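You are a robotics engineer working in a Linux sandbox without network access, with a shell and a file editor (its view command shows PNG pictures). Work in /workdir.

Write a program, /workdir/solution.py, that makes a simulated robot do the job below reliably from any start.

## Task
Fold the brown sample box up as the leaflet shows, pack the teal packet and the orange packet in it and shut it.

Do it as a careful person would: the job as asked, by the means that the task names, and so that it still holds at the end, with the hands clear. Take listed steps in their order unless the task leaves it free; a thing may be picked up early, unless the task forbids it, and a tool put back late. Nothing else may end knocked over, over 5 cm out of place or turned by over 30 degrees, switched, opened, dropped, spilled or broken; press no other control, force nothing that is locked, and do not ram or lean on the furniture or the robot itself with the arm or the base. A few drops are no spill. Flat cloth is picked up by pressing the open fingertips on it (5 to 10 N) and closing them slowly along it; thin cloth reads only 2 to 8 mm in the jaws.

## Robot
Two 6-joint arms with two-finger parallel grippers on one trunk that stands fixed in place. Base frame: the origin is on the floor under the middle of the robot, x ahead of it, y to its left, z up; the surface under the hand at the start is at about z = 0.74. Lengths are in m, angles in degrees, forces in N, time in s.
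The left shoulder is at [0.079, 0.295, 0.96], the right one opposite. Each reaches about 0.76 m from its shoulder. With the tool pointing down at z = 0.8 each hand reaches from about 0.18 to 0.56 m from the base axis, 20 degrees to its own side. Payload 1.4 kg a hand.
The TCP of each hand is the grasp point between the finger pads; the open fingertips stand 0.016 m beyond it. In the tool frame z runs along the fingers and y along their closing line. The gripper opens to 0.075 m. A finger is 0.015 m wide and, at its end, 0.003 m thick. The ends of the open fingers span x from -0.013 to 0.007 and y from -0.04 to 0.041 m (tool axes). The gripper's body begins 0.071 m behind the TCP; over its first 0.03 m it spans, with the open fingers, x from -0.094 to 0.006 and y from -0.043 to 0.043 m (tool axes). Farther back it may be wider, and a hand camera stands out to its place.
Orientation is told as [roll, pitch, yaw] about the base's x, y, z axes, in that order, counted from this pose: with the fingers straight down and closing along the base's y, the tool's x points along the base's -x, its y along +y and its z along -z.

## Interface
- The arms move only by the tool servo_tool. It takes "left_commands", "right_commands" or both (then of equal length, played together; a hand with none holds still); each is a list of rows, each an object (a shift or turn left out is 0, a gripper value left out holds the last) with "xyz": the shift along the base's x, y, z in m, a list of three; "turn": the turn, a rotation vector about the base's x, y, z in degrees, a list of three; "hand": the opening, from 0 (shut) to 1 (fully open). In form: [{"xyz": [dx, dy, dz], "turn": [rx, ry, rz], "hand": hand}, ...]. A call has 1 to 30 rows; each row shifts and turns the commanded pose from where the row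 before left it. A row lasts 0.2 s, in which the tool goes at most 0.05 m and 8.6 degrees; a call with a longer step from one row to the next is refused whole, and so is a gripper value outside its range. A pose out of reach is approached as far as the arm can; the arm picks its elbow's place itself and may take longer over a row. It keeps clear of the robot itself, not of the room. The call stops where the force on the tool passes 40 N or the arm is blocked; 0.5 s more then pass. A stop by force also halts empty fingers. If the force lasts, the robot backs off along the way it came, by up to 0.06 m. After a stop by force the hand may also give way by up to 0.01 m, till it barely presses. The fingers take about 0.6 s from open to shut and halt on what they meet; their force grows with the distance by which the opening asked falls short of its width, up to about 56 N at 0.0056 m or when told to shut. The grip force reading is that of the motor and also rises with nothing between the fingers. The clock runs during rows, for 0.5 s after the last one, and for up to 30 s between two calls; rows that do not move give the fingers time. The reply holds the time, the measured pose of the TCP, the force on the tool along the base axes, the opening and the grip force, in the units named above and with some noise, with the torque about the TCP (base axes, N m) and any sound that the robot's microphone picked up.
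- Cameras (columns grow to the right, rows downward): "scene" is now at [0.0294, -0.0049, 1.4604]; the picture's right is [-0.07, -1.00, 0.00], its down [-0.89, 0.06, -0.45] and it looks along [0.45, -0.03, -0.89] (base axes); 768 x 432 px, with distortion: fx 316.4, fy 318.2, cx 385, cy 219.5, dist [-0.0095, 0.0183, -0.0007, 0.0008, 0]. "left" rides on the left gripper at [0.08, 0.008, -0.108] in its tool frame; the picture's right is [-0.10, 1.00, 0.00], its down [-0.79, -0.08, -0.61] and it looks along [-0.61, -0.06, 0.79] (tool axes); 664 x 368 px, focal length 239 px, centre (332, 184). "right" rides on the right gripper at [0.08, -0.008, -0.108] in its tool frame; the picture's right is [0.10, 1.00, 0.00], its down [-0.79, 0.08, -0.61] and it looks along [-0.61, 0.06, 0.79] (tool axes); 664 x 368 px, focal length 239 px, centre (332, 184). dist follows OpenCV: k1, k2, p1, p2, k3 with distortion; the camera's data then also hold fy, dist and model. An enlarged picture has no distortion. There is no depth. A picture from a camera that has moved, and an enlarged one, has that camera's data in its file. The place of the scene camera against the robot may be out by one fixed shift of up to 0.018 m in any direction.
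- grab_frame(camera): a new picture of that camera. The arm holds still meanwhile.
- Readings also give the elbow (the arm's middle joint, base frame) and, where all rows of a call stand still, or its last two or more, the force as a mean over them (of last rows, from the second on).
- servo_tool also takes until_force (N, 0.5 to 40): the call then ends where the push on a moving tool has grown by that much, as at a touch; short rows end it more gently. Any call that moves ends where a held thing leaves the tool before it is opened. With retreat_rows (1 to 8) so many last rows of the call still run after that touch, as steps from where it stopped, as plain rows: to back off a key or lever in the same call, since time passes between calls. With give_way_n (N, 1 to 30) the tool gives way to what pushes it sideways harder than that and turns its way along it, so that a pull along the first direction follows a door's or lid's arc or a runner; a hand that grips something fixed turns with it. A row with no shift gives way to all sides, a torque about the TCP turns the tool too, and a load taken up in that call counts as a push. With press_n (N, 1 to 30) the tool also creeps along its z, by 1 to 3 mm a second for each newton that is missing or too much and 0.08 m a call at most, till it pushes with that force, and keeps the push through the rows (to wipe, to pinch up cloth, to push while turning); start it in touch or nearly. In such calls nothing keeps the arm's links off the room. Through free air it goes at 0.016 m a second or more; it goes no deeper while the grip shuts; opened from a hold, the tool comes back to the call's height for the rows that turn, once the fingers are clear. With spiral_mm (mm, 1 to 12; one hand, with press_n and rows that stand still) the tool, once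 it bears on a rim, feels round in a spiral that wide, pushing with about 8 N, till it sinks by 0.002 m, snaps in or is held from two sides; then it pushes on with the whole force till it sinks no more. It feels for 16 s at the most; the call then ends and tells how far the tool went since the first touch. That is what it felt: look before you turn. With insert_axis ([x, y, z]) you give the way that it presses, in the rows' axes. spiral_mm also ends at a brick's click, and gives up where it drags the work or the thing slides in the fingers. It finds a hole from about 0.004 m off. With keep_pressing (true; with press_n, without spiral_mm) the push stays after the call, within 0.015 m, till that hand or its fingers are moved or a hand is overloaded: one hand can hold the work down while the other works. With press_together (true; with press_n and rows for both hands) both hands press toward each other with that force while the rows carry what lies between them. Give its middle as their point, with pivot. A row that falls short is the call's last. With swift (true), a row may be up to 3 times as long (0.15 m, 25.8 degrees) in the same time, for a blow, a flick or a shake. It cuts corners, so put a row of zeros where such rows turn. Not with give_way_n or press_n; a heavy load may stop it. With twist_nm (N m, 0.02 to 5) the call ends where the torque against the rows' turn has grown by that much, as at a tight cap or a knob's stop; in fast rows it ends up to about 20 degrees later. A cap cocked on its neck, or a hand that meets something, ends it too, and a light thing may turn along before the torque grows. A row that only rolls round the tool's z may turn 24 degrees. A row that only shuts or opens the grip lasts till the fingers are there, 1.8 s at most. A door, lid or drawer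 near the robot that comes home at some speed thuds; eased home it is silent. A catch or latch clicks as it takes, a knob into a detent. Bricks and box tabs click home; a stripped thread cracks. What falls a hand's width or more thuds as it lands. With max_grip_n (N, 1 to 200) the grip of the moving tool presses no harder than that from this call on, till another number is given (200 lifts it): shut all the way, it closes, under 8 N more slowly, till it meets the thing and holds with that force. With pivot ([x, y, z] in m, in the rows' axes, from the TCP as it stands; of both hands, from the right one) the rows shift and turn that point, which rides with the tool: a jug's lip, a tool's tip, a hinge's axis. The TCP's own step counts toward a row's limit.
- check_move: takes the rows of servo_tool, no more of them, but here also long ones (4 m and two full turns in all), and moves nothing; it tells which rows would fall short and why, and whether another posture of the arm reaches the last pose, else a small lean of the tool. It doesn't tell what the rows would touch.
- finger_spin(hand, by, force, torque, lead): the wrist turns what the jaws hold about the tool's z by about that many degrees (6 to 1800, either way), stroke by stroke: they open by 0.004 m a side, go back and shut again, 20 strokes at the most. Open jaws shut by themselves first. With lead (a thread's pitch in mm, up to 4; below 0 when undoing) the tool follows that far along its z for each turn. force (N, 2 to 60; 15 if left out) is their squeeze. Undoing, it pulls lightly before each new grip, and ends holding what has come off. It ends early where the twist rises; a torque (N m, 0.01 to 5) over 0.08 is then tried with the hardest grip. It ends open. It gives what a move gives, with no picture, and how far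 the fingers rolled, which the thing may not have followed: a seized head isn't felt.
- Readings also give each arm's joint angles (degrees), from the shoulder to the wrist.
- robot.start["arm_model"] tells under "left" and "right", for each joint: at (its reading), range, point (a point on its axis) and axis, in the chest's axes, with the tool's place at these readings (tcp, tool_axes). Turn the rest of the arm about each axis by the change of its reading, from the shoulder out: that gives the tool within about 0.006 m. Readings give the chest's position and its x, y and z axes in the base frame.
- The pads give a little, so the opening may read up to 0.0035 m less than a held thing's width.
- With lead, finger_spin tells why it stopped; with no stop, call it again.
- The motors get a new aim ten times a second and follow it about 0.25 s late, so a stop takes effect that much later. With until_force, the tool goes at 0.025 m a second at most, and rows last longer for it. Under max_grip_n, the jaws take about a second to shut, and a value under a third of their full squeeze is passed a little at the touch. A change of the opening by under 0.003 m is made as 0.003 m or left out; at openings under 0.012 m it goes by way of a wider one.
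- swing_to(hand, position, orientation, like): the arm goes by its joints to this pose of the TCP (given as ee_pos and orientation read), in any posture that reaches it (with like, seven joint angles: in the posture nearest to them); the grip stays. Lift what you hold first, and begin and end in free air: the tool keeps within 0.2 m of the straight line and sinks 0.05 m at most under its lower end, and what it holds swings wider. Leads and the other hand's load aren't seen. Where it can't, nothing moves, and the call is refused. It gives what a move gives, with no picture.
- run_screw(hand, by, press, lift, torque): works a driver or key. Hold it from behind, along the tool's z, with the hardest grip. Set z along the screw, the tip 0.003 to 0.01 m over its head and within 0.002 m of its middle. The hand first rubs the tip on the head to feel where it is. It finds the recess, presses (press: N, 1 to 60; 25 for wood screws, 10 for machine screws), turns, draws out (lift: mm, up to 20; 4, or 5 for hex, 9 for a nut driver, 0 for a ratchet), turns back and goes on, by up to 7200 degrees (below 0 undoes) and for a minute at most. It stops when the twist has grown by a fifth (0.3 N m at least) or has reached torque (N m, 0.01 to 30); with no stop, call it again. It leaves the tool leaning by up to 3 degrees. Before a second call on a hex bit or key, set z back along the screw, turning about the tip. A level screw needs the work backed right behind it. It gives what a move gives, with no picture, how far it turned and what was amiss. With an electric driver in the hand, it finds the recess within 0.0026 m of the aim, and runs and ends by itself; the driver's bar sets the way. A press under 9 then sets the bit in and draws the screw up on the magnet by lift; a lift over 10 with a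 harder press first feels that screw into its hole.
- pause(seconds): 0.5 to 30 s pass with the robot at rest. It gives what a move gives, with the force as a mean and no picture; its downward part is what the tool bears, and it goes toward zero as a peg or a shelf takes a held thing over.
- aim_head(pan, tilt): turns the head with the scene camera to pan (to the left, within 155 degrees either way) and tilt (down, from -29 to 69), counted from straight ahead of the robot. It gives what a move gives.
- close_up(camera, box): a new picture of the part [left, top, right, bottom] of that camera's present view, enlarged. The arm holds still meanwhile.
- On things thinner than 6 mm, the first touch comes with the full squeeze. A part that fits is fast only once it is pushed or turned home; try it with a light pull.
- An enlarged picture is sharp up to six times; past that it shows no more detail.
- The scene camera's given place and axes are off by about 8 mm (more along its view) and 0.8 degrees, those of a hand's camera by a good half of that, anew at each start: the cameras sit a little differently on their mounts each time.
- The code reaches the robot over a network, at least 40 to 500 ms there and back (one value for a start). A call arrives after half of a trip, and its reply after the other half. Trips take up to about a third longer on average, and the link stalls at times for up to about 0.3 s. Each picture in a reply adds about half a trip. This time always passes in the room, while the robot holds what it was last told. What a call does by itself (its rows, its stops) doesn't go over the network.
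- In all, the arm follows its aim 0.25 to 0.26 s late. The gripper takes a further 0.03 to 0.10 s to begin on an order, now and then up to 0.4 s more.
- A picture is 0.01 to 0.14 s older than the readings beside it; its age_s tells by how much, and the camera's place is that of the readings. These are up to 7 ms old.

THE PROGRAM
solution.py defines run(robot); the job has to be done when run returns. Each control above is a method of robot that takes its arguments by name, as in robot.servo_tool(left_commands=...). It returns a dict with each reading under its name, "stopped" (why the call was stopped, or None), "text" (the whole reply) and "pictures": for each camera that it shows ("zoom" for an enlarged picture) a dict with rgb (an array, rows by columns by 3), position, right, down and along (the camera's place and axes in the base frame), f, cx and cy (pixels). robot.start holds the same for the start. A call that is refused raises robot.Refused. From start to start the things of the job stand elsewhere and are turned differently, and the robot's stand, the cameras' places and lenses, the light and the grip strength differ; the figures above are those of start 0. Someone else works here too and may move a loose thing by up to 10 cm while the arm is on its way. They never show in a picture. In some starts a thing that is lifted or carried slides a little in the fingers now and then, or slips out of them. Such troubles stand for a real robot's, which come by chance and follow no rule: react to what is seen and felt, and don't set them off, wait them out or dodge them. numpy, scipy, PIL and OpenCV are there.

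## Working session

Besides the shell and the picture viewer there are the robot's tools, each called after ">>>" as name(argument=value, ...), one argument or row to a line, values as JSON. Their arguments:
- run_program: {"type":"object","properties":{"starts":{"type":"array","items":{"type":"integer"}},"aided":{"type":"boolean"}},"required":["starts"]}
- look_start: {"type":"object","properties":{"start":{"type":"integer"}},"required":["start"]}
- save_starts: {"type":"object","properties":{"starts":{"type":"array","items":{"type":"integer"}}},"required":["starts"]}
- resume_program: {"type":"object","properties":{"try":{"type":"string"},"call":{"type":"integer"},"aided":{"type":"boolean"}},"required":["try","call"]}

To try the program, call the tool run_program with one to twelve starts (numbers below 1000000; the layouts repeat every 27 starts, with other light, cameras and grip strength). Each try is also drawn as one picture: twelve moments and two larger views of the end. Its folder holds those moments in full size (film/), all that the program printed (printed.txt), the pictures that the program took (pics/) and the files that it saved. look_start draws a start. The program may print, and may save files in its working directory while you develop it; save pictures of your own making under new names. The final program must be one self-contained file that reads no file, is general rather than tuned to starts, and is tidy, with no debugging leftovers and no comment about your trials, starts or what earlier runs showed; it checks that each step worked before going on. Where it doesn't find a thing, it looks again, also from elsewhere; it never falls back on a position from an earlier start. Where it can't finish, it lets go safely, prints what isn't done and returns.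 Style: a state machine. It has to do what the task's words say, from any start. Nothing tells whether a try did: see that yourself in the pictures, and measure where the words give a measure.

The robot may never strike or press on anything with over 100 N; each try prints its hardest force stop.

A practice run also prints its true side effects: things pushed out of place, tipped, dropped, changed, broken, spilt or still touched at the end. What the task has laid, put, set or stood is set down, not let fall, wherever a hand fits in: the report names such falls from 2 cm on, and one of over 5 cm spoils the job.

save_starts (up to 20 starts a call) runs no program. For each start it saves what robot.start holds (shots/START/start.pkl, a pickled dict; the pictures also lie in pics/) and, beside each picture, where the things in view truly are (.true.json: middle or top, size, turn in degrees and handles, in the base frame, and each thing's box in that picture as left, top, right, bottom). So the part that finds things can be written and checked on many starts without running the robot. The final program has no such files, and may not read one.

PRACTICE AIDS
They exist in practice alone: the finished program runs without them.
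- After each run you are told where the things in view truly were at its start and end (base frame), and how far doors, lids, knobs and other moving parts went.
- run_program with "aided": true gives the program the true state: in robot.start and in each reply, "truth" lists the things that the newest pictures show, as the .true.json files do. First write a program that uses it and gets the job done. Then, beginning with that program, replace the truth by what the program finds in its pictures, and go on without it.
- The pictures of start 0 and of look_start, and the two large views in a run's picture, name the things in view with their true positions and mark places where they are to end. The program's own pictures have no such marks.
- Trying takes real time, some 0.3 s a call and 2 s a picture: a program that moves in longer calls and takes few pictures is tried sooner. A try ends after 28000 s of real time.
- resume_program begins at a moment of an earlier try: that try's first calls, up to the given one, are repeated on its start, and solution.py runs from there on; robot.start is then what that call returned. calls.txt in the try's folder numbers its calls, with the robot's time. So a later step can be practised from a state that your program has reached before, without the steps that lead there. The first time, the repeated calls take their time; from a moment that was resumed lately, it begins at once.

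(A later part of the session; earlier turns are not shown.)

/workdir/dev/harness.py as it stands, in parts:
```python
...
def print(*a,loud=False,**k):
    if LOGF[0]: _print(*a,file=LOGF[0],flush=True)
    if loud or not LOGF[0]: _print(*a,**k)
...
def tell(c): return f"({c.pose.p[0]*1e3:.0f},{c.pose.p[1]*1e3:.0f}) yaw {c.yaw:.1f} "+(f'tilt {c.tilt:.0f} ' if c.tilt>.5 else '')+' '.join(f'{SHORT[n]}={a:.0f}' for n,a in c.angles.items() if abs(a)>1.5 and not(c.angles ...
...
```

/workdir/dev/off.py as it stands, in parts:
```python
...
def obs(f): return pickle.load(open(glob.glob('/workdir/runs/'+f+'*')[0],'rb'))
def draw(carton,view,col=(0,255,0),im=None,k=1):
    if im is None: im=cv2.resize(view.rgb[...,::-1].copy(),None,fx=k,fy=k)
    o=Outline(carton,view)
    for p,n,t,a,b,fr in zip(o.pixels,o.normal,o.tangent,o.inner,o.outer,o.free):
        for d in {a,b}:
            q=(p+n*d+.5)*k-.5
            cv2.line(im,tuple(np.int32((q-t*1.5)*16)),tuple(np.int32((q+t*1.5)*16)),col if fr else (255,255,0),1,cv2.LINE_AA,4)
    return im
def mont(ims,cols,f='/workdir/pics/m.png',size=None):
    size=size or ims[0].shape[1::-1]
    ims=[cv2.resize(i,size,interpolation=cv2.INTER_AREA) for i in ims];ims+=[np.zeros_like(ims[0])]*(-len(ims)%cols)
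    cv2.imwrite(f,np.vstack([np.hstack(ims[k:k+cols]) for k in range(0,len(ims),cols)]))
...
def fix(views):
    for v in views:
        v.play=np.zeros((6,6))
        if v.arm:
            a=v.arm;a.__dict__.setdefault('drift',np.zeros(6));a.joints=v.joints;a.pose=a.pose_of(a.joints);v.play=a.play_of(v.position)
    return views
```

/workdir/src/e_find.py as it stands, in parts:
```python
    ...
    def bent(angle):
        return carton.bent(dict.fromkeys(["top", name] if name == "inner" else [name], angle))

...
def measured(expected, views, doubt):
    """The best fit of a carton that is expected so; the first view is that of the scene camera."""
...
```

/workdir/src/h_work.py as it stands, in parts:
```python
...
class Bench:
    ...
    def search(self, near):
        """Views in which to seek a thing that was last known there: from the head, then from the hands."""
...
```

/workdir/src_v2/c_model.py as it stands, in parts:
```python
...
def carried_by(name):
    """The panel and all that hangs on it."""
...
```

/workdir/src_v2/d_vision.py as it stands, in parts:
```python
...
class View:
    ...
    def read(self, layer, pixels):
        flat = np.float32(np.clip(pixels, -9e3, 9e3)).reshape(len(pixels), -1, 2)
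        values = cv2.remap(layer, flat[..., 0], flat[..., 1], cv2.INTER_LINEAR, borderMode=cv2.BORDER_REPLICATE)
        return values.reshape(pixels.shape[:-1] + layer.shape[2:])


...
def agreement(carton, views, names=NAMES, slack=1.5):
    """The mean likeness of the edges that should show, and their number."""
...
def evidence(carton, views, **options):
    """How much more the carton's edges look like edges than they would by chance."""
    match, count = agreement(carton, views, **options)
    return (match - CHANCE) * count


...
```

```bash
cd /workdir; sed -n 1,75p src/e_find.py; cat > dev/t1.py <<'E'
exec(open('/workdir/dev/off.py').read())
views,e,(doubt,),info,t,fresh=obs('076_start66/obs_0366');fix(views)
print(doubt,tell(e),'|',tell(t))
fit=measured(e,views,doubt);print(tell(fit.carton),fit.match,fit.count,fit.evidence)
for a in (30,40,45,50,55,60,80,90,100):
    c=fit.carton.bent({'front':a});print(a,[np.round(agreement(c,[v],names=carried_by('front')),2) for v in views],round(evidence(c,views),1),round(evidence(c,views,names=carried_by('front')),1))
ims=[draw(fit.carton,v) for v in views]+[draw(fit.carton.bent({'front':50}),v) for v in views]
mont(ims,3,size=(640,360))
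E
python3 dev/t1.py
```

```text
# ---------------------------------------------------------------- finding things

CELL = 4 * MM
MAP_X, MAP_Y = np.arange(0.0, 1.1, CELL), np.arange(-0.6, 0.7, CELL)
MAP = np.dstack([*np.meshgrid(MAP_X, MAP_Y, indexing="ij"), np.full((len(MAP_X), len(MAP_Y)), TABLE)])
PACKET = np.array([48, 75, 18]) * MM
PACKET_CORNERS = np.array(list(itertools.product((-0.5, 0.5), repeat=3))) * PACKET
PACKET_DOTS = np.array(list(itertools.product(*(steps(-h, h, 10 * MM) for h in PACKET / 2))))
COLOURS = ("teal", "orange")


def from_above(view, layer):
    """A layer of the view drawn on the map of the table's plane, and where the view shows that plane."""
    pixels = view.project(MAP.reshape(-1, 3))[0].reshape(*MAP.shape[:2], 2)
    return view.read(layer, pixels), view.shows(pixels) & (view.read(view.screen, pixels) > 5)


def brown_places(carton, view, turns, reach=2.0):
    """For each of these turns of the carton, how well and where within reach it covers the brown of the view best."""
    card, shown = from_above(view, view.card)
    margin, found = 90, []
    padded = cv2.copyMakeBorder(np.float32((card - 0.5) * shown), *[margin] * 4, cv2.BORDER_CONSTANT)
    near = np.linalg.norm((MAP - carton.pose.p)[..., :2], axis=2) < reach
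    for angle in turns:
        turned = carton.moved(Pose.about(carton.pose.p, UP, angle))
        shape = np.zeros((2 * margin + 1,) * 2, np.float32)
        for name in NAMES:
            shadow = view.onto(view.project(turned.corners([name]))[0], TABLE) - carton.pose.p
            cv2.fillPoly(shape, [np.int32(np.round(shadow[:, 1::-1] / CELL + margin))], 1.0)
        match = cv2.matchTemplate(padded, 2 * shape - cv2.dilate(shape, np.ones((11, 11))), cv2.TM_CCORR)
        cell = np.unravel_index(np.where(near, match, -np.inf).argmax(), match.shape)
        found.append((match[cell], turned.moved(Pose((MAP[cell] - carton.pose.p) * [1, 1, 0]))))
    return [place for _, place in sorted(found, key=lambda pair: -pair[0])]


def brown_guesses(carton, view):
    """Where in the whole view the carton may lie, one guess for each way round."""
    places = brown_places(carton, view, range(0, 360, 4))
    return [places[0], next(place for place in places if place.pose.apart(places[0].pose)[1] > 90)]


def scanned(carton, views, name, doubt):
    """The carton with this crease at the angle that the views bear out best.

    The narrow top of the front wall is taken to be bent as much as the inner wall.
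    """
    names = [name] if name == "front" and "inner" in doubt else carried_by(name)

    def bent(angle):
        return carton.bent(dict.fromkeys(["top", name] if name == "inner" else [name], angle))

    def rate(angle):
        shown = evidence(bent(angle), views, names=names, slack=2.5)
        return shown - min(0.7 * ((angle - carton.angles[name]) / doubt[name]) ** 2, 3.0)

    return bent(max(range(-8, 117, 3), key=rate))


def measured(expected, views, doubt):
    """The best fit of a carton that is expected so; the first view is that of the scene camera."""
    doubt = {"shift": (0.015, 0.015, 0), "turn": (0, 0, 6), "drift": 1.0, **doubt}
    creases = [name for name in HINGES if doubt.get(name, 0) > 4]

    def fit_from(guess):
        fit = Fit(Fit(guess, views[:1], doubt, (14, 9, 6, 4)).carton, views, doubt, (10, 7, 4, 3))
        guess = Carton(fit.carton.pose, expected.angles)
        for name in creases:
            guess = scanned(guess, views, name, doubt)
        return Fit(guess, views, {**doubt, **dict.fromkeys(creases, 4)}, (7, 5, 3, 2, 1.5, 1.5))

    fits = [fit_from(expected)]
    guess = brown_places(fits[0].carton, views[0], range(-32, 33, 4), 0.14)[0]
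    if np.dot(guess.pose.apart(fits[0].carton.pose), [100, 0.1]) > 1:
{'front': 12} (430,1) yaw -179.1 s+=86 fe+=90 be+=89 s-=89 fe-=90 be-=92 f=49 | (430,-4) yaw -179.8 s+=86 fe+=88 be+=89 s-=85 fe-=89 be-=91 f=50
(432,2) yaw -179.2 s+=86 fe+=90 be+=89 s-=89 fe-=90 be-=92 f=100 0.5059033105561672 288.19862032684443 96.80687066550693
30 [array([0., 0.]), array([0.68, 4.6 ]), array([0., 0.])] 114.8 2.4
40 [array([0., 0.]), array([0.72, 5.6 ]), array([0., 0.])] 115.5 3.1
45 [array([0., 0.]), array([0.71, 5.6 ]), array([0., 0.])] 115.4 3.0
50 [array([0., 0.]), array([0.66, 5.6 ]), array([0., 0.])] 115.1 2.7
55 [array([0., 0.]), array([0.59, 5.6 ]), array([0., 0.])] 114.8 2.4
60 [array([0., 0.]), array([0.62, 6.6 ]), array([0., 0.])] 115.4 3.0
80 [array([0., 0.]), array([0.41, 8.63]), array([0., 0.])] 113.6 2.1
90 [array([0., 0.]), array([0.19, 9.83]), array([0., 0.])] 110.9 0.2
100 [array([0., 0.]), array([ 0.33, 38.1 ]), array([0., 0.])] 96.0 6.2
```

View /workdir/pics/m.png

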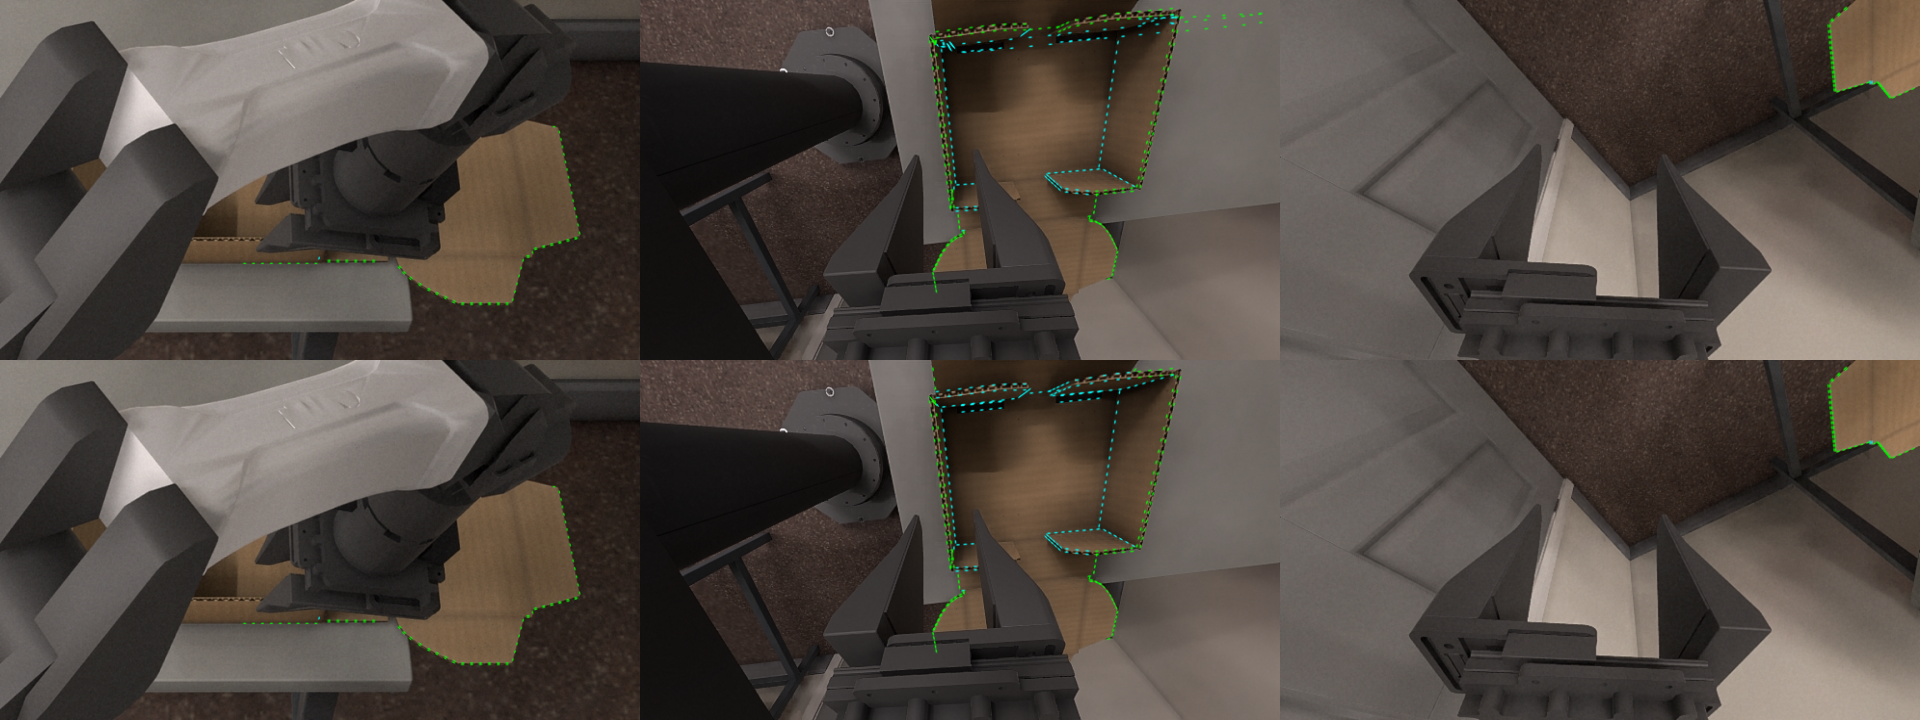

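```bash
cd /workdir; sed -n 75,82p src/e_find.py; grep -n "CHANCE =" src/*.py; grep -h "look m" runs/07[346]_start*/log.txt | grep -oE " [a-z]+[+-]?=-?[0-9]+/-?[0-9]+" | grep -v " m=" | awk -F'[=/]' '{d=$2-$3; if(d<0)d=-d; if(d>10) print $1}' | sort | uniq -c
```

```text
    if np.dot(guess.pose.apart(fits[0].carton.pose), [100, 0.1]) > 1:
        fits.append(fit_from(guess))
    return max(fits, key=lambda fit: fit.evidence)


def table_corner(view, carton):
    """The x of the table's front edge and the y of its right edge, from where its light top ends."""
    light = from_above(view, view.tint[..., 0])[0]
src/d_vision.py:36:CHANCE = 0.17
     15  b
      7  be-
     11  f
      2  fe-
     12  fl
     55  i
     15  l
      1  s+
     24  s-
     65  t
      1  w+
```

```bash
cd /workdir; cat dev/vt.py; cat dev/ed.py; grep -H "look m" runs/07[46]_start*/log.txt | awk '{ok=0; for(i=1;i<=NF;i++){ if(match($i,/^(s-|s\+|b|l|fl|be-|be\+|fe-|fe\+|w\+|w-|f)=-?[0-9]+\/-?[0-9]+$/)){split($i,a,/[=\/]/); d=a[2]-a[3]; if(d<0)d=-d; if(d>10) ok=1}} if(ok) print}' | sed 's/runs\///; s/\/log.txt//' | cut -c1-170
```

```text
exec(open('/workdir/dev/off.py').read())
for pat in sys.argv[1:]:
  for f in sorted(glob.glob(f'/workdir/runs/{pat}*')):
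    views,exp,a,k,t,fresh=pickle.load(open(f,'rb'));fix(views);doubt=a[0] if a and isinstance(a[0],dict) else k
    t0=time.time();fit=measured(exp,views,doubt);dt=time.time()-t0
    print(f[-23:-13],f[-8:-4],f'{dt:.1f}s m={fit.match:.2f} n={fit.count:.0f} S={agreement(fit.carton,views[:1])[0]:.2f}/{agreement(fit.carton,views[:1])[1]:.0f} exp',diff(exp,t,[])[:17],'|',diff(fit.carton,t,doubt))
def sub(p,*pairs):
    p='/workdir/src/'+p if '/' not in p else p
    s=open(p).read()
    for a,b in zip(pairs[::2],pairs[1::2]):
        assert s.count(a)==1,(p,s.count(a),a)
        s=s.replace(a,b)
    open(p,'w').write(s)
074_start39: [420] look m=0.44/213 moved 4,0 err 3.4 4.7 0.7 be-=90/77 t=82/72 i=98/108 l[0,2,1] r[,0,-1,-1]
074_start39: [442] look m=0.46/311 moved 6,2 err 3.5 5.5 0.6 be-=90/77 l[,1,-3,-2] r[,0,,1,-1]
074_start39: [447] look m=0.48/289 moved 0,0 err 3.4 5.2 0.4 be-=90/77 r[,0,,2,-1]
074_start39: [462] look m=0.49/296 moved 5,0 err 3.9 5.6 0.2 be-=90/77 r[0,0,0]
074_start39: [467] look m=0.50/296 moved 0,0 err 3.8 5.5 0.2 be-=90/77 r[1,1,0]
074_start39: [480] look m=0.49/298 moved 4,0 err 3.8 5.6 0.4 be-=90/77 r[-1,,2,,0]
074_start39: [485] look m=0.53/124 moved 2,0 err 3.9 3.7 0.7 be-=90/77 r[,2,,0,-3]
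074_start39: [915] look m=0.30/449 moved 1,0 err -1.4 16.4 90.4 be-=90/85 b=89/46 l=64/40 fl=64/51 l[,3,,3,-4] r[-1,-1,,3]
074_start39: [924] look m=0.22/434 moved 2,5 err 24.3 49.6 178.9 be-=90/85 b=88/46 l=63/40 fl=64/51 w+=90/100 l[,2,,2,-3] r[3,2,6]
074_start39: [933] look m=0.16/443 moved 0,1 err 29.1 54.2 173.5 be-=90/85 b=86/46 l=63/40 fl=67/51 w+=88/100 l[2,0,0] r[-1,-4,,1]
074_start47: [871] look m=0.13/477 moved 2,0 err 17.4 -89.6 -41.7 b=89/49 l=58/39 fl=58/54 l[-1,,2,-2] r[-1,-3,-3]
074_start47: [880] look m=0.14/463 moved 0,1 err 16.7 -89.1 -41.8 b=89/49 l=57/39 fl=59/54 w+=103/98 l[,0,,3,-1] r[,3,-4,,0]
074_start47: [889] look m=0.11/479 moved 29,1 err 41.0 -112.6 136.0 b=90/49 l=58/39 fl=59/54 w+=104/98 l[-3,-3,,2] r[-3,,1,-3]
074_start47: [898] look m=0.12/479 moved 1,1 err 16.0 -88.3 -41.4 b=89/49 l=59/39 fl=58/54 w+=103/98 l[,0,-1,,1] r[-2,-1,-4]
074_start47: [907] look m=0.11/516 moved 1,1 err 21.0 -93.7 134.3 b=88/49 l=61/39 fl=59/54 w+=103/98 l[,1,,2,-2] r[,1,-1,,0]
074_start53: [103] look m=0.47/316 moved 3,1 err 0.8 7.1 1.3 s-=97/85 r[,7,,7,-6]
074_start53: [124] look m=0.43/353 moved 2,1 err -0.4 7.3 1.3 s-=97/85 r[,-8,,,3,-11]
074_start53: [146] look m=0.47/380 moved 10,0 err 1.0 6.6 1.3 s-=97/85 l[,6,-6,-9] r[,0,-1,,0]
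074_start53: [151] look m=0.46/442 moved 1,0 err 0.9 7.7 1.3 s-=97/85 r[,4,-3,,3]
074_start53: [168] look m=0.41/443 moved 8,1 err 0.6 10.2 0.8 s+=42/50 s-=97/85 r[-2,,2,-4]
074_start53: [187] look m=0.40/363 moved 10,1 err 1.7 9.7 0.8 s+=42/50 s-=97/85 r[,0,-1,-9]
074_start53: [192] look m=0.46/458 moved 1,0 err 0.8 8.6 1.2 s-=97/85 r[,4,-1,,1]
074_start53: [211] look m=0.40/311 moved 4,1 err 1.3 10.6 1.2 s+=92/85 s-=97/85 r[,5,,5,-9]
074_start53: [216] look m=0.31/366 moved 3,0 err 0.6 8.1 1.3 s+=92/85 s-=97/85 r[,3,,2,-5]
074_start53: [235] look m=0.43/466 moved 9,2 err 0.5 7.4 1.4 be+=90/90 s-=97/85 r[-4,,0,,4]
074_start53: [240] look m=0.41/297 moved 2,0 err 0.0 5.3 1.7 s-=97/85 r[,3,-7,-9]
076_start18: [925] look m=0.15/394 moved 14,3 err 17.9 -67.0 5.7 b=91/56 l=89/42 fl=90/51 w+=102/98 l[-1,-1,,3] r[-1,,3,,1]
076_start21: [142] look m=0.44/386 moved 4,1 err 1.6 0.5 0.3 s-=101/85 l[,,1,-10,,-9] r[,0,,0,-1]
076_start21: [146] look m=0.49/501 moved 0,0 err 1.6 0.1 0.4 s-=101/85 l[,2,,0,-1] r[4,0,1]
076_start21: [161] look m=0.48/512 moved 1,1 err 2.0 0.3 0.1 s-=101/85 l[-2,,1,,0] r[0,1,1]
076_start21: [166] look m=0.50/438 moved 1,0 err 1.8 1.5 -0.0 s-=101/85 r[,5,-1,,1]
076_start21: [181] look m=0.44/323 moved 3,0 err 1.4 3.5 -0.5 s+=80/84 s-=101/85 r[,2,,0,-6]
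076_start21: [186] look m=0.44/411 moved 1,0 err 1.8 2.2 -0.0 s-=101/85 r[,3,,2,-5]
076_start21: [201] look m=0.37/389 moved 6,1 err 1.8 0.7 0.4 s-=101/85 r[-1,,1,-2]
076_start21: [206] look m=0.32/365 moved 0,0 err 1.6 0.6 0.3 s-=101/85 r[,5,,2,-5]
076_start21: [224] look m=0.40/461 moved 15,5 err 2.0 0.6 0.2 s+=89/84 be+=93/89 s-=101/85 r[-6,,0,,4]
076_start21: [229] look m=0.37/362 moved 4,0 err 2.4 4.7 -0.2 s+=78/84 be+=93/89 s-=101/85 r[,2,,1,-4]
076_start21: [240] look m=0.31/372 moved 3,0 err 2.5 2.6 0.8 s+=89/84 be+=93/88 s-=101/85 r[,1,,4,-4]
076_start21: [245] look m=0.39/280 moved 5,2 err 0.9 -2.6 -0.7 s+=89/84 be+=93/88 s-=101/85 r[,,6,-10,-13]
076_start21: [260] look m=0.16/198 moved 99,6 err 45.8 -119.0 -85.3 s+=89/84 be+=93/88 s-=89/85 fe-=85/29 r[-9,,2,-2]
076_start21: [988] look m=0.51/515 moved 44,7 err 2.4 0.1 0.2 b=55/62 l=61/50 fl=56/66 l[4,6,3] r[1,0,2]
076_start21: [994] look m=0.46/569 moved 0,0 err 2.7 0.5 0.4 l=58/44 fl=56/66 l[,1,-1,,1] r[,4,-1,,0]
076_start22: [682] look m=0.42/312 moved 49,0 err 4.5 0.8 -0.0 s+=90/85 s-=90/85 be-=90/85 f=90/45 t=82/46 i=98/-3 l[,5,,0,-4] r[,5,-2,,0]
076_start22: [696] look m=0.41/718 moved 1,0 err 4.2 1.0 0.2 f=91/34 t=85/23 i=100/25 l[,1,,1,-2] r[0,0,2]
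076_start22: [700] look m=0.37/539 moved 2,0 err 5.5 1.8 -0.0 s-=90/85 be-=90/85 f=90/34 t=82/23 i=98/25 l[0,1,0] r[0,1,0]
076_start22: [713] look m=0.38/515 moved 10,0 err 5.4 1.5 -0.1 s+=90/85 s-=90/84 be-=90/85 f=90/34 t=82/23 i=98/25 l[,1,,0,-2] r[,0,,2,-1]
076_start22: [718] look m=0.44/391 moved 1,0 err 4.6 0.5 -0.1 s+=90/85 s-=90/84 be-=90/85 f=90/34 t=82/23 i=98/25 l[-2,-1,-3] r[,0,-2,,0]
076_start66: [366] look m=0.51/288 moved 2,0 err 2.5 6.3 0.6 s-=89/85 f=100/50 l[,1,,0,-1] r[0,0,0]
076_start66: [372] look m=0.51/342 moved 0,0 err 2.6 6.5 0.5 s-=89/85 f=100/50 r[2,0,0]
076_start66: [385] look m=0.49/338 moved 4,0 err 3.1 6.3 0.6 s-=89/85 f=100/49 r[-1,,1,-1]
076_start66: [391] look m=0.44/591 moved 0,0 err 3.2 6.2 0.6 s-=89/85 f=100/49 l[2,0,0] r[2,2,1]
076_start69: [261] look m=0.10/297 moved 12,5 err -93.9 -107.1 -88.6 s+=89/85 fe-=100/14 be-=-0/-4 r[-4,,1,-1]
076_start69: [945] look m=0.31/467 moved 27,8 err -2.4 -15.8 0.2 b=84/60 l=27/50 fl=90/50 w+=103/98 l[-3,,3,,1] r[,0,-5,,1]
076_start69: [950] look m=0.31/473 moved 18,0 err -8.2 1.7 0.3 b=83/51 l=28/45 fl=90/50 w+=103/98 l[,2,,1,-1] r[-14,,,5,-10]
076_start69: [975] look m=0.38/364 moved 10,2 err -8.9 2.3 0.4 b=80/79 l=98/59 fl=90/60 w+=103/98 l[,4,-1,-1] r[4,0,3]
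```

```bash
cd /workdir; awk '/^=== 2[0-9][0-9] /{f=1} f{print; n++} n>26{exit}' runs/076_start69/log.txt | grep -v "hist\|^    " | cut -c1-220; echo ......; awk '/^=== 6[0-9][0-9] /{f=1} f{print; n++} n>60{exit}' runs/076_start69/log.txt | grep -v "hist" | cut -c1-220
```

```text
=== 238 t=519 real=608 turn_ear (424,-157) yaw -116.9 s+=86 be+=89 s-=86 fe-=-6 be-=-6
 [238] pinch right front ear- (45, 6, -60, -1)
 [243] look m=0.39/278 moved 0,0 err -10.2 2.2 0.3 be-=-0/-6 r[,1,-3,-4]
 [254] held 15 (476,0) yaw 1.7 tilt 3 s+=85 be+=89 s-=94 fe-=33 be-=-4 t=2
 [261] look m=0.10/297 moved 12,5 err -93.9 -107.1 -88.6 s+=89/85 fe-=100/14 be-=-0/-4 r[-4,,1,-1]
TROUBLE [261] turn_ear: the carton does not look as it should ['overbend', 'look']
turn_ear: the carton does not look as it should
=== 261 t=571 real=689 recover (497,-52) yaw -32.8 s+=85 be+=89 s-=86 fe-=14 be-=-4
 [270] look m=0.45/690 moved 0,0 err -10.3 2.3 0.3 fe-=14/14 be-=-0/-4 l[,1,-1,,2] r[-1,-1,-1]
=== 270 t=590 real=707 turn_ear (497,-52) yaw -32.8 s+=85 be+=89 s-=86 fe-=14 be-=-4
 [270] carry to [ 0.42  -0.117] -105
 [270] pinch right side+ (23, 0, -30, 1)
 [274] look m=0.45/645 moved 0,0 err -10.1 2.3 0.4 be-=-0/-4 l[0,0,0] r[,0,-2,-1]
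 [285] look m=0.49/526 moved 4,1 err -10.0 3.0 0.5 be-=-0/-4 l[,0,-1,,2] r[1,0,0]
 [285] pinch right front ear- (45, 6, -75, -1)
 [290] look m=0.43/251 moved 1,0 err -10.3 1.8 0.5 be-=-0/-4 r[-1,-1,-2]
   ?? settle right left 1.0mm 0.1deg [ 0.  -0.   0.2 -0.2 -0.1  0. ] elbow 103.0
 [303] held 15 (439,-113) yaw -107.5 tilt 2 s+=84 be+=89 s-=91 fe-=155 be-=-4 b=2
 [310] look m=0.47/264 moved 5,1 err -9.8 2.9 0.3 fe-=97/93 be-=-0/-4 r[0,0,0]
......
=== 665 t=1354 real=1807 lay_flat (405,-162) yaw -73.7 tilt 36 b=36 w+=103 w-=103
 [665] pinch right side+ (23, 0, -30, 1)
 [669] look m=0.49/502 moved 0,0 err -9.9 2.4 -0.0 l[,0,-4,,2] r[0,1,2]
 [684] look m=0.47/494 moved 5,0 err -9.1 2.4 0.4 l[,0,,0,-1] r[,0,,0,-2]
=== 684 t=1379 real=1839 bend_flap (398,-164) yaw -74.2 b=36 w+=103 w-=103
 [684] carry to [ 0.38  -0.157] -45
 [684] pinch right side+ (23, 0, 0, 1)
 [688] look m=0.48/453 moved 0,0 err -8.8 2.3 0.4 l[,0,-4,,2] r[,1,-1,,1]
 [699] look m=0.47/430 moved 9,5 err -9.0 2.8 0.2 l[0,1,0] r[,0,,1,-1]
 [699] pinch left flap (22, -5, 45, -1)
 [704] look m=0.47/412 moved 6,6 err -9.0 2.5 0.0 l[-1,-2,,2] r[0,1,0]
   !! 707 servo_tool ['stopped in row 1 (left hand): the force on the tool passed its limit a']
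TROUBLE [708] bend_flap: a move was cut short (stopped in row 1 (left hand): the force on the tool passed its limit at 40 N (the readings are from after the stop); the command ['bend_on_lid', 'prepare', 'grasp', 'take', 
     l err [ 0.4 -0.1 -4.6] [ 0.1  0.2 -0. ] w 0.034 F [15.9, -4.5, -1.4]
     r err [-2.7  1.9  2.5] [ 0.1  0.4 -0.1] w 0.075 F [0.0, 1.2, -2.8]
bend_flap: a move was cut short (stopped in row 1 (left hand): the force on the tool passed its limit at 40 N (the readings are from after the stop); the commanded pose is now the measured one)
=== 708 t=1418 real=1887 recover (397,-172) yaw -55.9 b=40 w+=103 w-=103
   !! 710 servo_tool ['stopped in row 4 (left hand): the force on the tool passed its limit a']
TROUBLE [711] recover: a move was cut short (stopped in row 4 (left hand): the force on the tool passed its limit at 40 N (the readings are from after the stop); the command ['free_hands', 'park', 'travel', 'drive', 'pla
     l err [ -5.4   2.1 -11.9] [ 0.7  2.1 -0. ] w 0.034 F [-25.6, 6.7, -6.0]
     r err [-2.8  1.7  2.5] [ 0.   0.5 -0.3] w 0.075 F [0.7, 1.2, -2.1]
recover: a move was cut short (stopped in row 4 (left hand): the force on the tool passed its limit at 40 N (the readings are from after the stop); the commanded pose is now the measured one)
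=== 711 t=1422 real=1893 recover (397,-172) yaw -55.9 b=39 w+=103 w-=103
   !! 713 servo_tool ['stopped in row 3 (left hand): the force on the tool passed its limit a']
TROUBLE [714] recover: a move was cut short (stopped in row 3 (left hand): the force on the tool passed its limit at 40 N (the readings are from after the stop); the command ['free_hands', 'park', 'travel', 'drive', 'pla
     l err [ 0.5  1.  -8.3] [0.3 1.  0. ] w 0.034 F [13.7, -3.4, 0.7]
     r err [-2.6  1.4  2.5] [-0.1  0.4 -0.3] w 0.075 F [0.2, -0.2, -0.2]
recover: a move was cut short (stopped in row 3 (left hand): the force on the tool passed its limit at 40 N (the readings are from after the stop); the commanded pose is now the measured one)
=== 714 t=1426 real=1897 recover (397,-172) yaw -55.9 b=39 w+=103 w-=103
   !! 716 servo_tool ['stopped in row 4 (left hand): the force on the tool passed its limit a']
TROUBLE [717] recover: a move was cut short (stopped in row 4 (left hand): the force on the tool passed its limit at 40 N (the readings are from after the stop); the command ['free_hands', 'park', 'travel', 'drive', 'pla
     l err [-1.5 -0.2  4.3] [-0.   0.  -0.1] w 0.034 F [9.9, -1.9, -0.1]
     r err [-2.7  1.1  2.5] [-0.1  0.4 -0.4] w 0.075 F [2.0, -1.6, 0.8]
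recover: a move was cut short (stopped in row 4 (left hand): the force on the tool passed its limit at 40 N (the readings are from after the stop); the commanded pose is now the measured one)
=== 717 t=1430 real=1900 recover (397,-172) yaw -55.9 b=39 w+=103 w-=103
 [727] look m=0.47/675 moved 0,0 err -8.9 2.6 0.4 l[-2,,1,,1] r[,2,-2,,1]
=== 727 t=1451 real=1927 bend_flap (397,-172) yaw -55.9 b=39 w+=103 w-=103
 [727] pinch left flap (22, -20, 45, -1)
 [731] look m=0.48/542 moved 0,0 err -9.0 2.7 0.2 l[-4,-4,,1] r[,0,,0,-1]
   ?? settle left left 10.0mm 0.9deg [-0.1 -0.9 -0.2 -0.1 -0.  -0.3] elbow 41.0
 [755] look m=0.49/692 moved 9,1 err -9.0 2.8 0.2 fl=51/52 l[,1,-1,-1] r[,2,-2,,1]
=== 755 t=1492 real=1980 bend_lid (406,-173) yaw -56.4 b=41 fl=52 w+=103 w-=103
 [755] carry to [ 0.38  -0.157] -150
 [755] pinch right side+ (23, 0, 0, 1)
 [759] look m=0.48/620 moved 0,0 err -8.9 2.6 0.2 l[-4,-3,,0] r[,1,-1,,1]
 [773] look m=0.44/512 moved 2,0 err -8.3 1.7 -0.1 l[0,1,0] r[-1,,0,-1]
 [773] pinch right wing+ (19, 0, 60, -1)
 [780] look m=0.53/385 moved 0,0 err -8.1 2.1 -0.1 r[3,0,2]
 [790] held 15 (395,-169) yaw -150.8 tilt 36 b=36 l=68 fl=52 w+=102 w-=103
 [797] look m=0.56/350 moved 4,2 err -8.4 2.4 -0.6 l=37/38 w+=103/98 r[-2,-1,-2]
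=== 797 t=1594 real=2129 pack (390,-159) yaw -151.9 b=38 l=38 fl=52 w+=98 w-=103
 [821] lifted right 0.047 10.4
 [826] look m=0.41/236 moved 1,0 err -7.9 1.9 -0.5 w+=103/98 r[-1,,1,,0]
```

View /workdir/runs/076_start69/film.png

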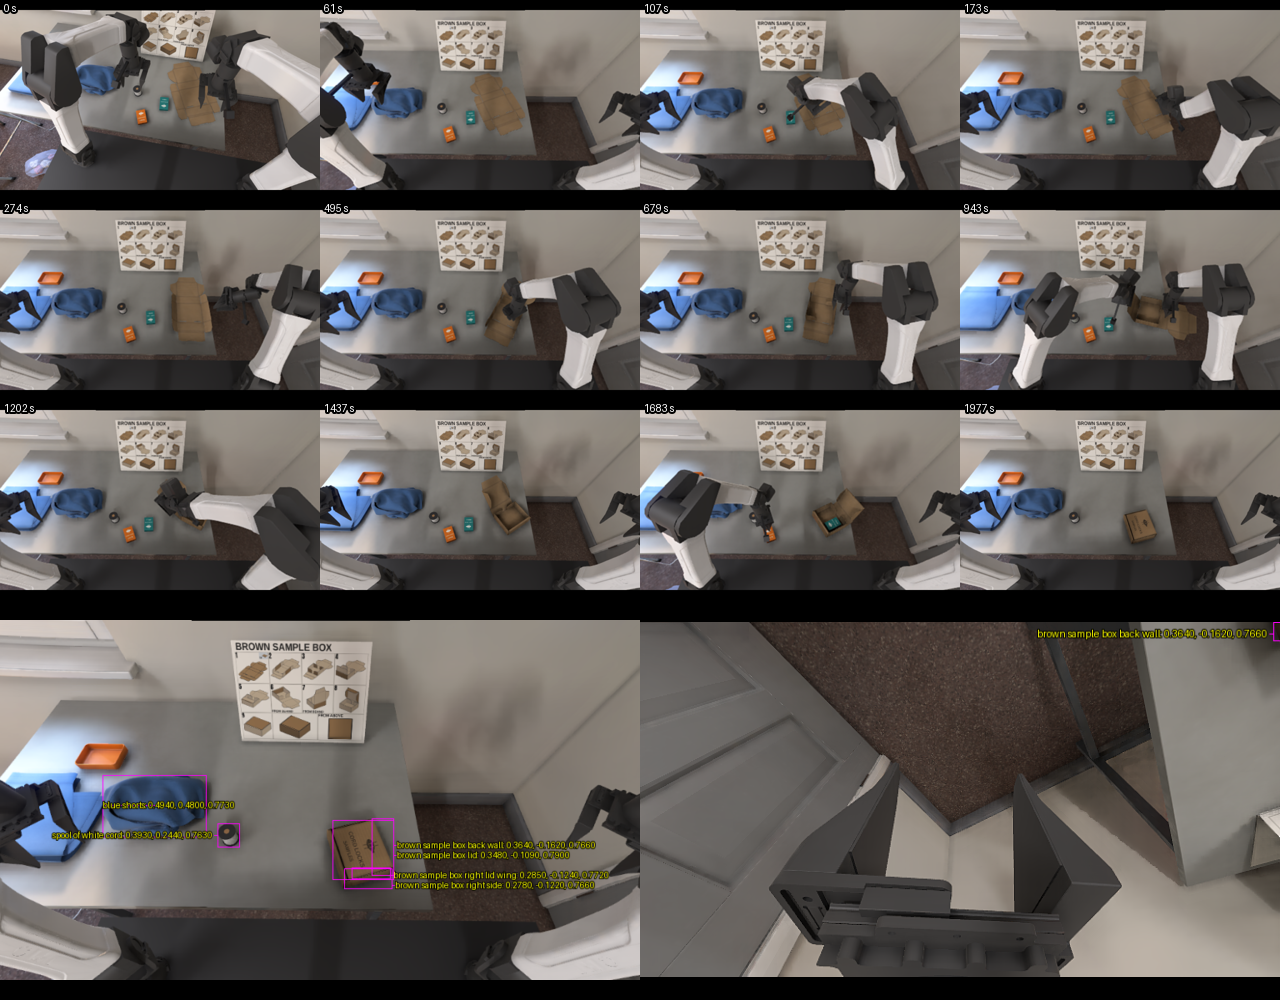

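```bash
cd /workdir; python3 - <<'E'
import re,glob
for f in sorted(glob.glob('runs/07[346]_start*/log.txt')):
    L=open(f).read().split('\n');out=[]
    for i,l in enumerate(L):
        m=re.search(r'pinch (\w+) (\w+ ear.) \((.*)\)',l)
        if m:
            rest=L[i+1:i+14]
            look=[x for x in rest if 'look m' in x]
            held=[x for x in rest if 'held 15' in x]
            if not held or len(look)<2: out.append(m[2]+' ??');continue
            n={'back ear-':'be-','back ear+':'be+','front ear-':'fe-','front ear+':'fe+'}[m[2]]
            a=re.search(re.escape(n)+r'=(-?\d+)',held[0]);t=re.search(r'tilt (\d+)',held[0])
            dz=re.search(m[1][0]+r'\[,*(-?\d+),+(-?\d+),+(-?\d+)\]',look[0])
            out.append(f"{m[1][0]} {n} {m[3].split(', ')[1]},{m[3].split(', ')[2]} dz{dz[3] if dz else ''} pk{a[1] if a else ''} t{t[1] if t else 0} mv{re.search(r'moved ([0-9,]+)',look[1])[1]}")
    print(f[5:-8],' | '.join(out))
E
```

```text
073_start1 l fe- 6,-90 dz-3 pk147 t1 mv9,4 | l be- -6,90 dz1 pk151 t1 mv9,4 | r be+ 6,-90 dz0 pk151 t0 mv6,3 | r fe+ -6,90 dz-3 pk151 t0 mv5,1
073_start11 r be+ 6,-90 dz0 pk150 t1 mv8,2 | r fe- 6,-75 dz-3 pk155 t2 mv5,1 | r fe+ -6,90 dz-3 pk147 t1 mv7,5 | r be- -6,75 dz0 pk149 t1 mv11,5
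073_start14 r be+ 0,-75 dz-1 pk152 t1 mv7,1 | r fe- 6,-60 dz-6 pk94 t0 mv81,49 | r fe- 6,-75 dz-6 pk151 t0 mv4,2 | r fe+ -6,90 dz-3 pk149 t0 mv5,1 | r be- -6,60 dz1 pk157 t1 mv0,0 | r be- 0,60 dz2 pk157 t1 mv6,1
073_start2 r fe- 6,-75 dz-2 pk154 t1 mv4,2 | r be+ 6,-90 dz-2 pk149 t2 mv8,5 | r fe+ 0,75 dz-3 pk151 t0 mv5,1 | r be- -6,60 dz-1 pk137 t1 mv33,17
073_start3 r fe- 6,-75 dz-2 pk146 t2 mv17,9 | r be+ 6,-90 dz-1 pk150 t2 mv6,3 | r fe+ 0,75 dz-3 pk150 t1 mv4,1 | back ear- ?? | r be- -6,75 dz0 pk156 t1 mv3,2
073_start4 r be+ 6,-90 dz0 pk149 t2 mv11,5 | r fe- 6,-75 dz-5 pk117 t1 mv30,16 | r fe- 6,-75 dz-2 pk151 t0 mv5,3 | r fe+ -6,90 dz-3 pk151 t0 mv6,2 | r be- -6,75 dz0 pk153 t2 mv8,3
073_start5 r fe- 6,-75 dz-2 pk148 t2 mv13,6 | r be+ 6,-90 dz-2 pk148 t0 mv11,3 | r fe+ -6,90 dz-3 pk150 t0 mv6,2 | r be- -6,75 dz-1 pk153 t0 mv5,4
073_start7 r be+ 6,-90 dz0 pk151 t1 mv8,5 | r fe- 6,-75 dz-4 pk155 t1 mv6,1 | r fe+ -6,90 dz-2 pk151 t0 mv5,1 | r be- -6,60 dz-1 pk157 t1 mv4,0
074_start27 r be+ 6,-90 dz1 pk148 t2 mv14,6 | r fe- 6,-75 dz-4 pk154 t1 mv7,2 | r fe+ -6,90 dz-3 pk150 t0 mv4,1 | r be- 0,60 dz-1 pk159 t0 mv8,3
074_start33 l fe- 6,-90 dz-2 pk146 t0 mv13,6 | l be- -6,90 dz0 pk151 t2 mv5,2 | r be+ 6,-90 dz0 pk151 t1 mv7,2 | r fe+ -6,90 dz-2 pk149 t1 mv4,2
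074_start35 
074_start36 r be+ 0,-75 dz-2 pk153 t1 mv5,1 | r fe- 6,-75 dz-3 pk156 t2 mv5,2 | r fe+ -6,90 dz-2 pk147 t0 mv10,4 | r be- -6,75 dz0 pk148 t1 mv12,5
074_start37 r be+ 0,-75 dz-1 pk154 t1 mv7,1 | r fe- 6,-75 dz-3 pk156 t1 mv5,0 | r fe+ -6,90 dz-1 pk149 t0 mv2,0 | r be- 0,60 dz-2 pk157 t1 mv7,1
074_start38 r be+ 6,-90 dz1 pk151 t1 mv4,3 | r fe- 6,-60 dz-3 pk155 t2 mv5,2 | r fe+ -6,90 dz-2 pk149 t0 mv5,2 | r be- -6,60 dz1 pk159 t1 mv5,2
074_start39 r fe+ -6,90 dz-3 pk150 t1 mv5,0 | r be+ 6,-90 dz-2 pk151 t2 mv4,1 | r fe- 6,-60 dz-5 pk154 t1 mv6,1 | r be- -6,60 dz-1 pk132 t0 mv39,20
074_start40 r be+ 6,-90 dz-1 pk152 t2 mv7,3 | r fe- 6,-75 dz-5 pk151 t1 mv10,4 | r fe+ -6,90 dz-3 pk151 t0 mv7,1 | r be- -6,75 dz-1 pk154 t1 mv6,1
074_start42 r be+ 6,-90 dz1 pk152 t1 mv7,2 | r fe- 6,-75 dz-5 pk150 t1 mv10,3 | r fe+ -6,90 dz-3 pk147 t1 mv6,3 | r be- -6,75 dz0 pk156 t1 mv4,1
074_start47 r fe- 6,-75 dz-2 pk148 t2 mv12,4 | r be+ 6,-90 dz-2 pk150 t1 mv5,2 | r fe+ 0,90 dz-3 pk151 t0 mv6,3 | r be- -6,60 dz-2 pk146 t0 mv15,6
074_start50 r fe- 6,-75 dz-1 pk152 t2 mv10,4 | r be+ 6,-90 dz-1 pk149 t2 mv13,1 | r fe+ -6,90 dz-3 pk150 t1 mv5,1 | r be- -6,60 dz0 pk156 t0 mv3,0
074_start53 r be+ 6,-90 dz-5 pk149 t0 mv9,2 | r fe- 6,-75 dz-9 pk94 t0 mv95,56 | l fe- 6,-90 dz-2 pk150 t1 mv1,0 | l be- -6,90 dz1 pk152 t1 mv4,0 | l fe+ -6,75 dz-4 pk155 t2 mv4,2
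076_start16 r be+ 6,-90 dz0 pk150 t2 mv7,5 | r fe- 6,-75 dz-3 pk153 t2 mv11,4 | r fe+ -6,90 dz-2 pk142 t0 mv16,7 | r be- -6,60 dz-1 pk137 t1 mv31,16
076_start17 r be+ 6,-90 dz0 pk152 t0 mv6,2 | r fe- 6,-60 dz-4 pk156 t2 mv5,1 | r fe+ -6,90 dz-1 pk149 t0 mv7,1 | r be- 0,60 dz-1 pk158 t0 mv2,1
076_start18 r fe- 6,-75 dz-2 pk153 t2 mv9,3 | r be+ 6,-90 dz-2 pk150 t2 mv7,4 | r fe+ 0,75 dz-4 pk152 t0 mv7,1 | r be- -6,75 dz-1 pk153 t0 mv3,4
076_start19 r be+ 6,-90 dz1 pk151 t2 mv8,4 | r fe- 6,-75 dz-4 pk154 t2 mv7,2 | r fe+ -6,90 dz-2 pk149 t0 mv6,1 | r be- -6,60 dz1 pk153 t0 mv10,3
076_start21 r be+ 6,-90 dz-5 pk148 t2 mv15,5 | r fe- 6,-75 dz-13 pk67 t2 mv99,6 | l be- -6,90 dz2 pk149 t1 mv6,2 | l fe- 6,-90 dz0 pk150 t1 mv3,1 | l fe+ -6,60 dz-3 pk154 t2 mv8,2
076_start22 r be+ 6,-90 dz-3 pk149 t1 mv11,5 | r fe- 6,-75 dz-5 pk156 t1 mv4,1 | r fe+ -6,90 dz-2 pk151 t0 mv3,1 | r be- -6,60 dz-1 pk144 t0 mv22,10
076_start24 r be+ 0,-90 dz-1 pk149 t1 mv9,3 | l be- -6,90 dz-2 pk138 t2 mv25,12 | r fe- 6,-75 dz-4 pk153 t2 mv8,1 | r fe+ -6,90 dz-3 pk150 t1 mv4,5
076_start25 r be+ 0,-90 dz0 pk144 t3 mv17,9 | l be- -6,90 dz0 pk153 t1 mv4,3 | r fe- 6,-75 dz-6 pk155 t2 mv6,0 | r fe+ -6,90 dz-3 pk150 t1 mv5,0
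076_start54 r be+ 6,-90 dz0 pk149 t1 mv12,7 | r fe- 6,-75 dz-4 pk156 t2 mv6,1 | r fe+ -6,90 dz-3 pk151 t0 mv4,1 | r be- -6,60 dz-1 pk156 t0 mv6,0
076_start62 r be+ 6,-90 dz1 pk152 t1 mv3,2 | r fe- 6,-75 dz-4 pk156 t2 mv5,1 | r fe+ -6,90 dz-3 pk149 t1 mv7,3 | r be- -6,60 dz2 pk157 t0 mv3,0
076_start66 r fe+ -6,90 dz-3 pk149 t0 mv5,3 | r be+ 6,-90 dz-3 pk149 t2 mv5,2 | r fe- 6,-60 dz-6 pk59 t3 mv152,28 | l be- -6,90 dz3 pk152 t2 mv4,1 | l fe- 6,-90 dz-2 pk151 t1 mv1,1
076_start69 r be+ 6,-90 dz1 pk149 t1 mv4,3 | r fe- 6,-60 dz-4 pk33 t3 mv12,5 | r fe- 6,-75 dz-2 pk155 t2 mv5,1 | r fe+ -6,90 dz-3 pk149 t0 mv4,2 | r be- -6,60 dz1 pk152 t1 mv10,1
```

```bash
cd /workdir; for s in 25 54; do awk '/^=== .* lock_front/{f=1} f{print; n++} /TROUBLE/&&f{getline; print; getline; print; exit}' runs/076_start$s/log.txt | grep -v "hist" | cut -c1-150 | tail -n +5; done; for s in 076_start62 076_start16 076_start18 074_start42 074_start53 074_start39; do echo $s; awk '/^=== .* lock_front/{f=1} /^=== .* raise_back/{exit} f&&/squeezed|click/{print}' runs/$s/log.txt | sed -E 's/.*squeezed //; s/.*heard: //' | tr '\n' ';'; echo; done; diff src_v2/b_arm.py src/b_arm.py
```

```text
   !! 406 servo_tool ['stopped in row 2 (left hand): the held thing left the tool; the comman']
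 [409] insist [-1. -1. -2.] lead 9 (387,-17) yaw 177.2 s+=89 fe+=92 be+=86 s-=89 fe-=92 be-=92 f=91 t=90 i=69
   !! 411 servo_tool ['stopped in row 2 (left hand): the held thing left the tool; the comman']
 [413] squeezed 0.0095 0.0093 7.5 [90.4, 70.0, 110.1]
 [416] squeezed 0.0 0.009 31.5 [90.5, 71.2, 108.9]
 [422] look m=0.57/310 moved 4,0 err 1.1 10.3 1.0 be+=90/86 t=82/70 i=98/110 l[1,3,2] r[-1,-2,-1]
 [430] squeezed 0.013 0.0126 0.1 [89.8, 71.0, 107.7]
 [432] squeezed 0.0095 0.0096 1.1 [89.9, 71.8, 108.0]
 [434] squeezed 0.0 0.0087 27.8 [90.2, 72.0, 108.2]
 [442] squeezed 0.013 0.0126 0.0 [89.7, 72.0, 106.7]
 [444] squeezed 0.0095 0.0099 1.6 [89.8, 72.3, 107.2]
 [446] squeezed 0.0 0.0087 27.2 [90.1, 72.8, 107.4]
 [454] squeezed 0.013 0.0129 0.1 [89.7, 73.0, 105.8]
 [456] squeezed 0.0095 0.0099 1.4 [89.8, 73.3, 106.2]
 [458] squeezed 0.0 0.0087 26.3 [90.0, 73.8, 106.5]
TROUBLE [458] lock_front: the tabs did not click home ['press_tabs']
     l err [-0.2 -0.4  0.4] [-0.2 -0.  -0. ] w 0.0087 F [0.2, -0.9, 2.6]
     r err [ 2.4  2.2 25.6] [ 2.5 -0.6  0.4] w 0.0 F [-6.0, -1.5, 5.4]
 [404] look m=0.43/405 moved 8,0 err -11.0 -5.2 -0.8 s+=89/85 be+=93/89 s-=89/85 fe-=97/92 r[-1,,2,-2]
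 [410] look m=0.46/493 moved 0,0 err -10.7 -5.0 -0.9 s+=89/85 be+=93/89 s-=89/85 fe-=97/92 l[,3,-1,-1] r[0,3,1]
 [441] insist [-1.  2.  2.] lead 30 (431,-51) yaw -133.0 tilt 1 s+=88 fe+=89 be+=89 s-=88 fe-=89 be-=94 f=83 t=67 i=56
 [443] insist [ 2. -2.  2.] lead 0 (430,-50) yaw -132.6 tilt 1 s+=88 fe+=89 be+=89 s-=88 fe-=89 be-=94 f=84 t=46 i=89
   !! 446 servo_tool ['stopped in row 1 (left hand): the held thing left the tool; the comman']
 [447] insist [ 2. -4.  4.] lead 7 (430,-51) yaw -132.6 s+=87 fe+=92 be+=89 s-=87 fe-=92 be-=94 f=90 t=63 i=91
   !! 449 servo_tool ['stopped in row 2 (left hand): the held thing left the tool; the comman']
 [451] squeezed 0.0095 0.0101 3.8 [90.5, 67.9, 111.8]
 [454] squeezed 0.0 0.0091 29.5 [90.5, 67.8, 112.2]
 [459] look m=0.58/277 moved 3,2 err -10.7 -6.0 -0.7 t=82/66 i=98/114 l[-1,,2,,3] r[,0,-1,-1]
 [465] squeezed 0.013 0.013 1.7 [90.4, 67.7, 105.8]
 [467] squeezed 0.0095 0.0091 6.6 [90.5, 68.7, 111.2]
 [469] squeezed 0.0 0.0089 25.7 [90.5, 68.7, 111.3]
 [476] squeezed 0.013 0.0132 1.4 [90.1, 70.4, 103.6]
 [478] squeezed 0.0095 0.0091 5.7 [90.5, 68.2, 111.7]
 [480] squeezed 0.0 0.0086 27.8 [90.5, 68.2, 111.8]
 [488] squeezed 0.013 0.0132 2.1 [90.5, 70.0, 103.6]
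 [490] squeezed 0.0095 0.0091 5.8 [90.5, 69.6, 110.4]
 [492] squeezed 0.0 0.0089 25.8 [90.5, 69.6, 110.4]
TROUBLE [492] lock_front: the tabs did not click home ['press_tabs']
     l err [-1.9 -0.1  8.9] [-0.   0.7  0.6] w 0.0089 F [-0.1, 1.6, 3.8]
     r err [19.3 16.4 31.7] [ 5.3 -6.2  1.4] w 0.0 F [-5.0, -4.0, 11.5]
076_start62
0.0095 0.0084 52.6 [90.2, 69.6, 110.5];0.0 0.0087 31.9 [90.5, 70.6, 109.5];0.013 0.0126 0.0 [89.6, 76.7, 102.3];0.0095 0.0099 2.3 [89.7, 77.6, 102.5];0.0 0.009 27.1 [90.5, 77.3, 103.1];click, click'];0.013 0.0129 0.0 [89.9, 80.3, 98.7];
076_start16
0.0095 0.0093 5.7 [89.9, 72.0, 108.1];0.0 0.0087 32.3 [90.5, 74.9, 105.3];0.013 0.0129 0.2 [89.5, 77.5, 101.5];0.0095 0.0099 1.9 [89.6, 79.0, 101.3];0.0 0.0087 28.0 [90.3, 79.0, 101.5];0.013 0.0129 0.1 [89.5, 80.2, 98.8];click, click', 'stopped in row 2 (left hand): the held thing left the tool; the comman'];0.0095 0.0099 2.2 [89.6, 82.1, 98.1];
076_start18
0.0095 0.0093 5.0 [89.9, 70.4, 109.5];0.0 0.0089 27.2 [90.5, 75.2, 105.1];0.013 0.0129 0.1 [89.6, 76.3, 102.6];click, click'];0.0095 0.013 0.0 [89.5, 79.9, 99.1];
074_start42
0.0095 0.0104 10.4 [89.7, 70.5, 107.4];0.0 0.0087 28.1 [90.2, 69.8, 110.3];0.013 0.0127 0.4 [89.5, 79.8, 99.2];click, click', 'stopped in row 2 (left hand): the held thing left the tool; the comman'];0.0095 0.0099 1.5 [89.6, 81.4, 98.7];
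074_start53
0.0095 0.0086 54.1 [89.9, 70.2, 109.9];0.0 0.0088 33.5 [90.5, 71.8, 108.3];click, click'];0.013 0.0128 0.0 [89.5, 80.8, 98.2];
074_start39
0.0095 0.0085 52.0 [90.0, 71.0, 109.1];0.0 0.0088 32.7 [90.5, 72.5, 107.7];0.013 0.0126 0.1 [89.5, 77.9, 101.1];0.0095 0.0098 1.8 [89.6, 79.2, 101.0];0.0 0.0088 27.5 [90.3, 79.1, 101.4];click, click'];0.013 0.0128 0.0 [89.5, 80.9, 98.2];
95a96
>         self.mishaps = []
157a159,162
>     def trust(self, joints):
>         """A rating that is low near the postures in which this arm has just had trouble."""
>         return min((0.3 + np.abs(joints - posture).max() / 30 for posture in self.mishaps), default=2.0)
> 
200,201c205,206
<     def rows_back(self, rest):
<         """After a stop: the rows to where the rest of the rows begin, and that rest."""
---
>     def aim_before(self, rest):
>         """Where the arm aims while these of its rows are still to be run."""
205c210,220
<         return rows_between(self.read, aim) + rest
---
>         return aim
> 
>     def rows_back(self, rest):
>         """After a stop: the rows to where the rest of the rows begin, and that rest."""
>         return rows_between(self.read, self.aim_before(rest)) + rest
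> 
>     def fall_short(self, rest, distance, angle):
>         """Note that the row before this rest has fallen short by so much, and so will the rest."""
>         aim = self.aim_before(rest)
>         spin = capped(twist_of(self.read.R @ aim.R.T), math.radians(angle))
>         self.aim = Pose(self.aim.p + capped(self.read.p - aim.p, distance), twist(spin) @ self.aim.R)
```

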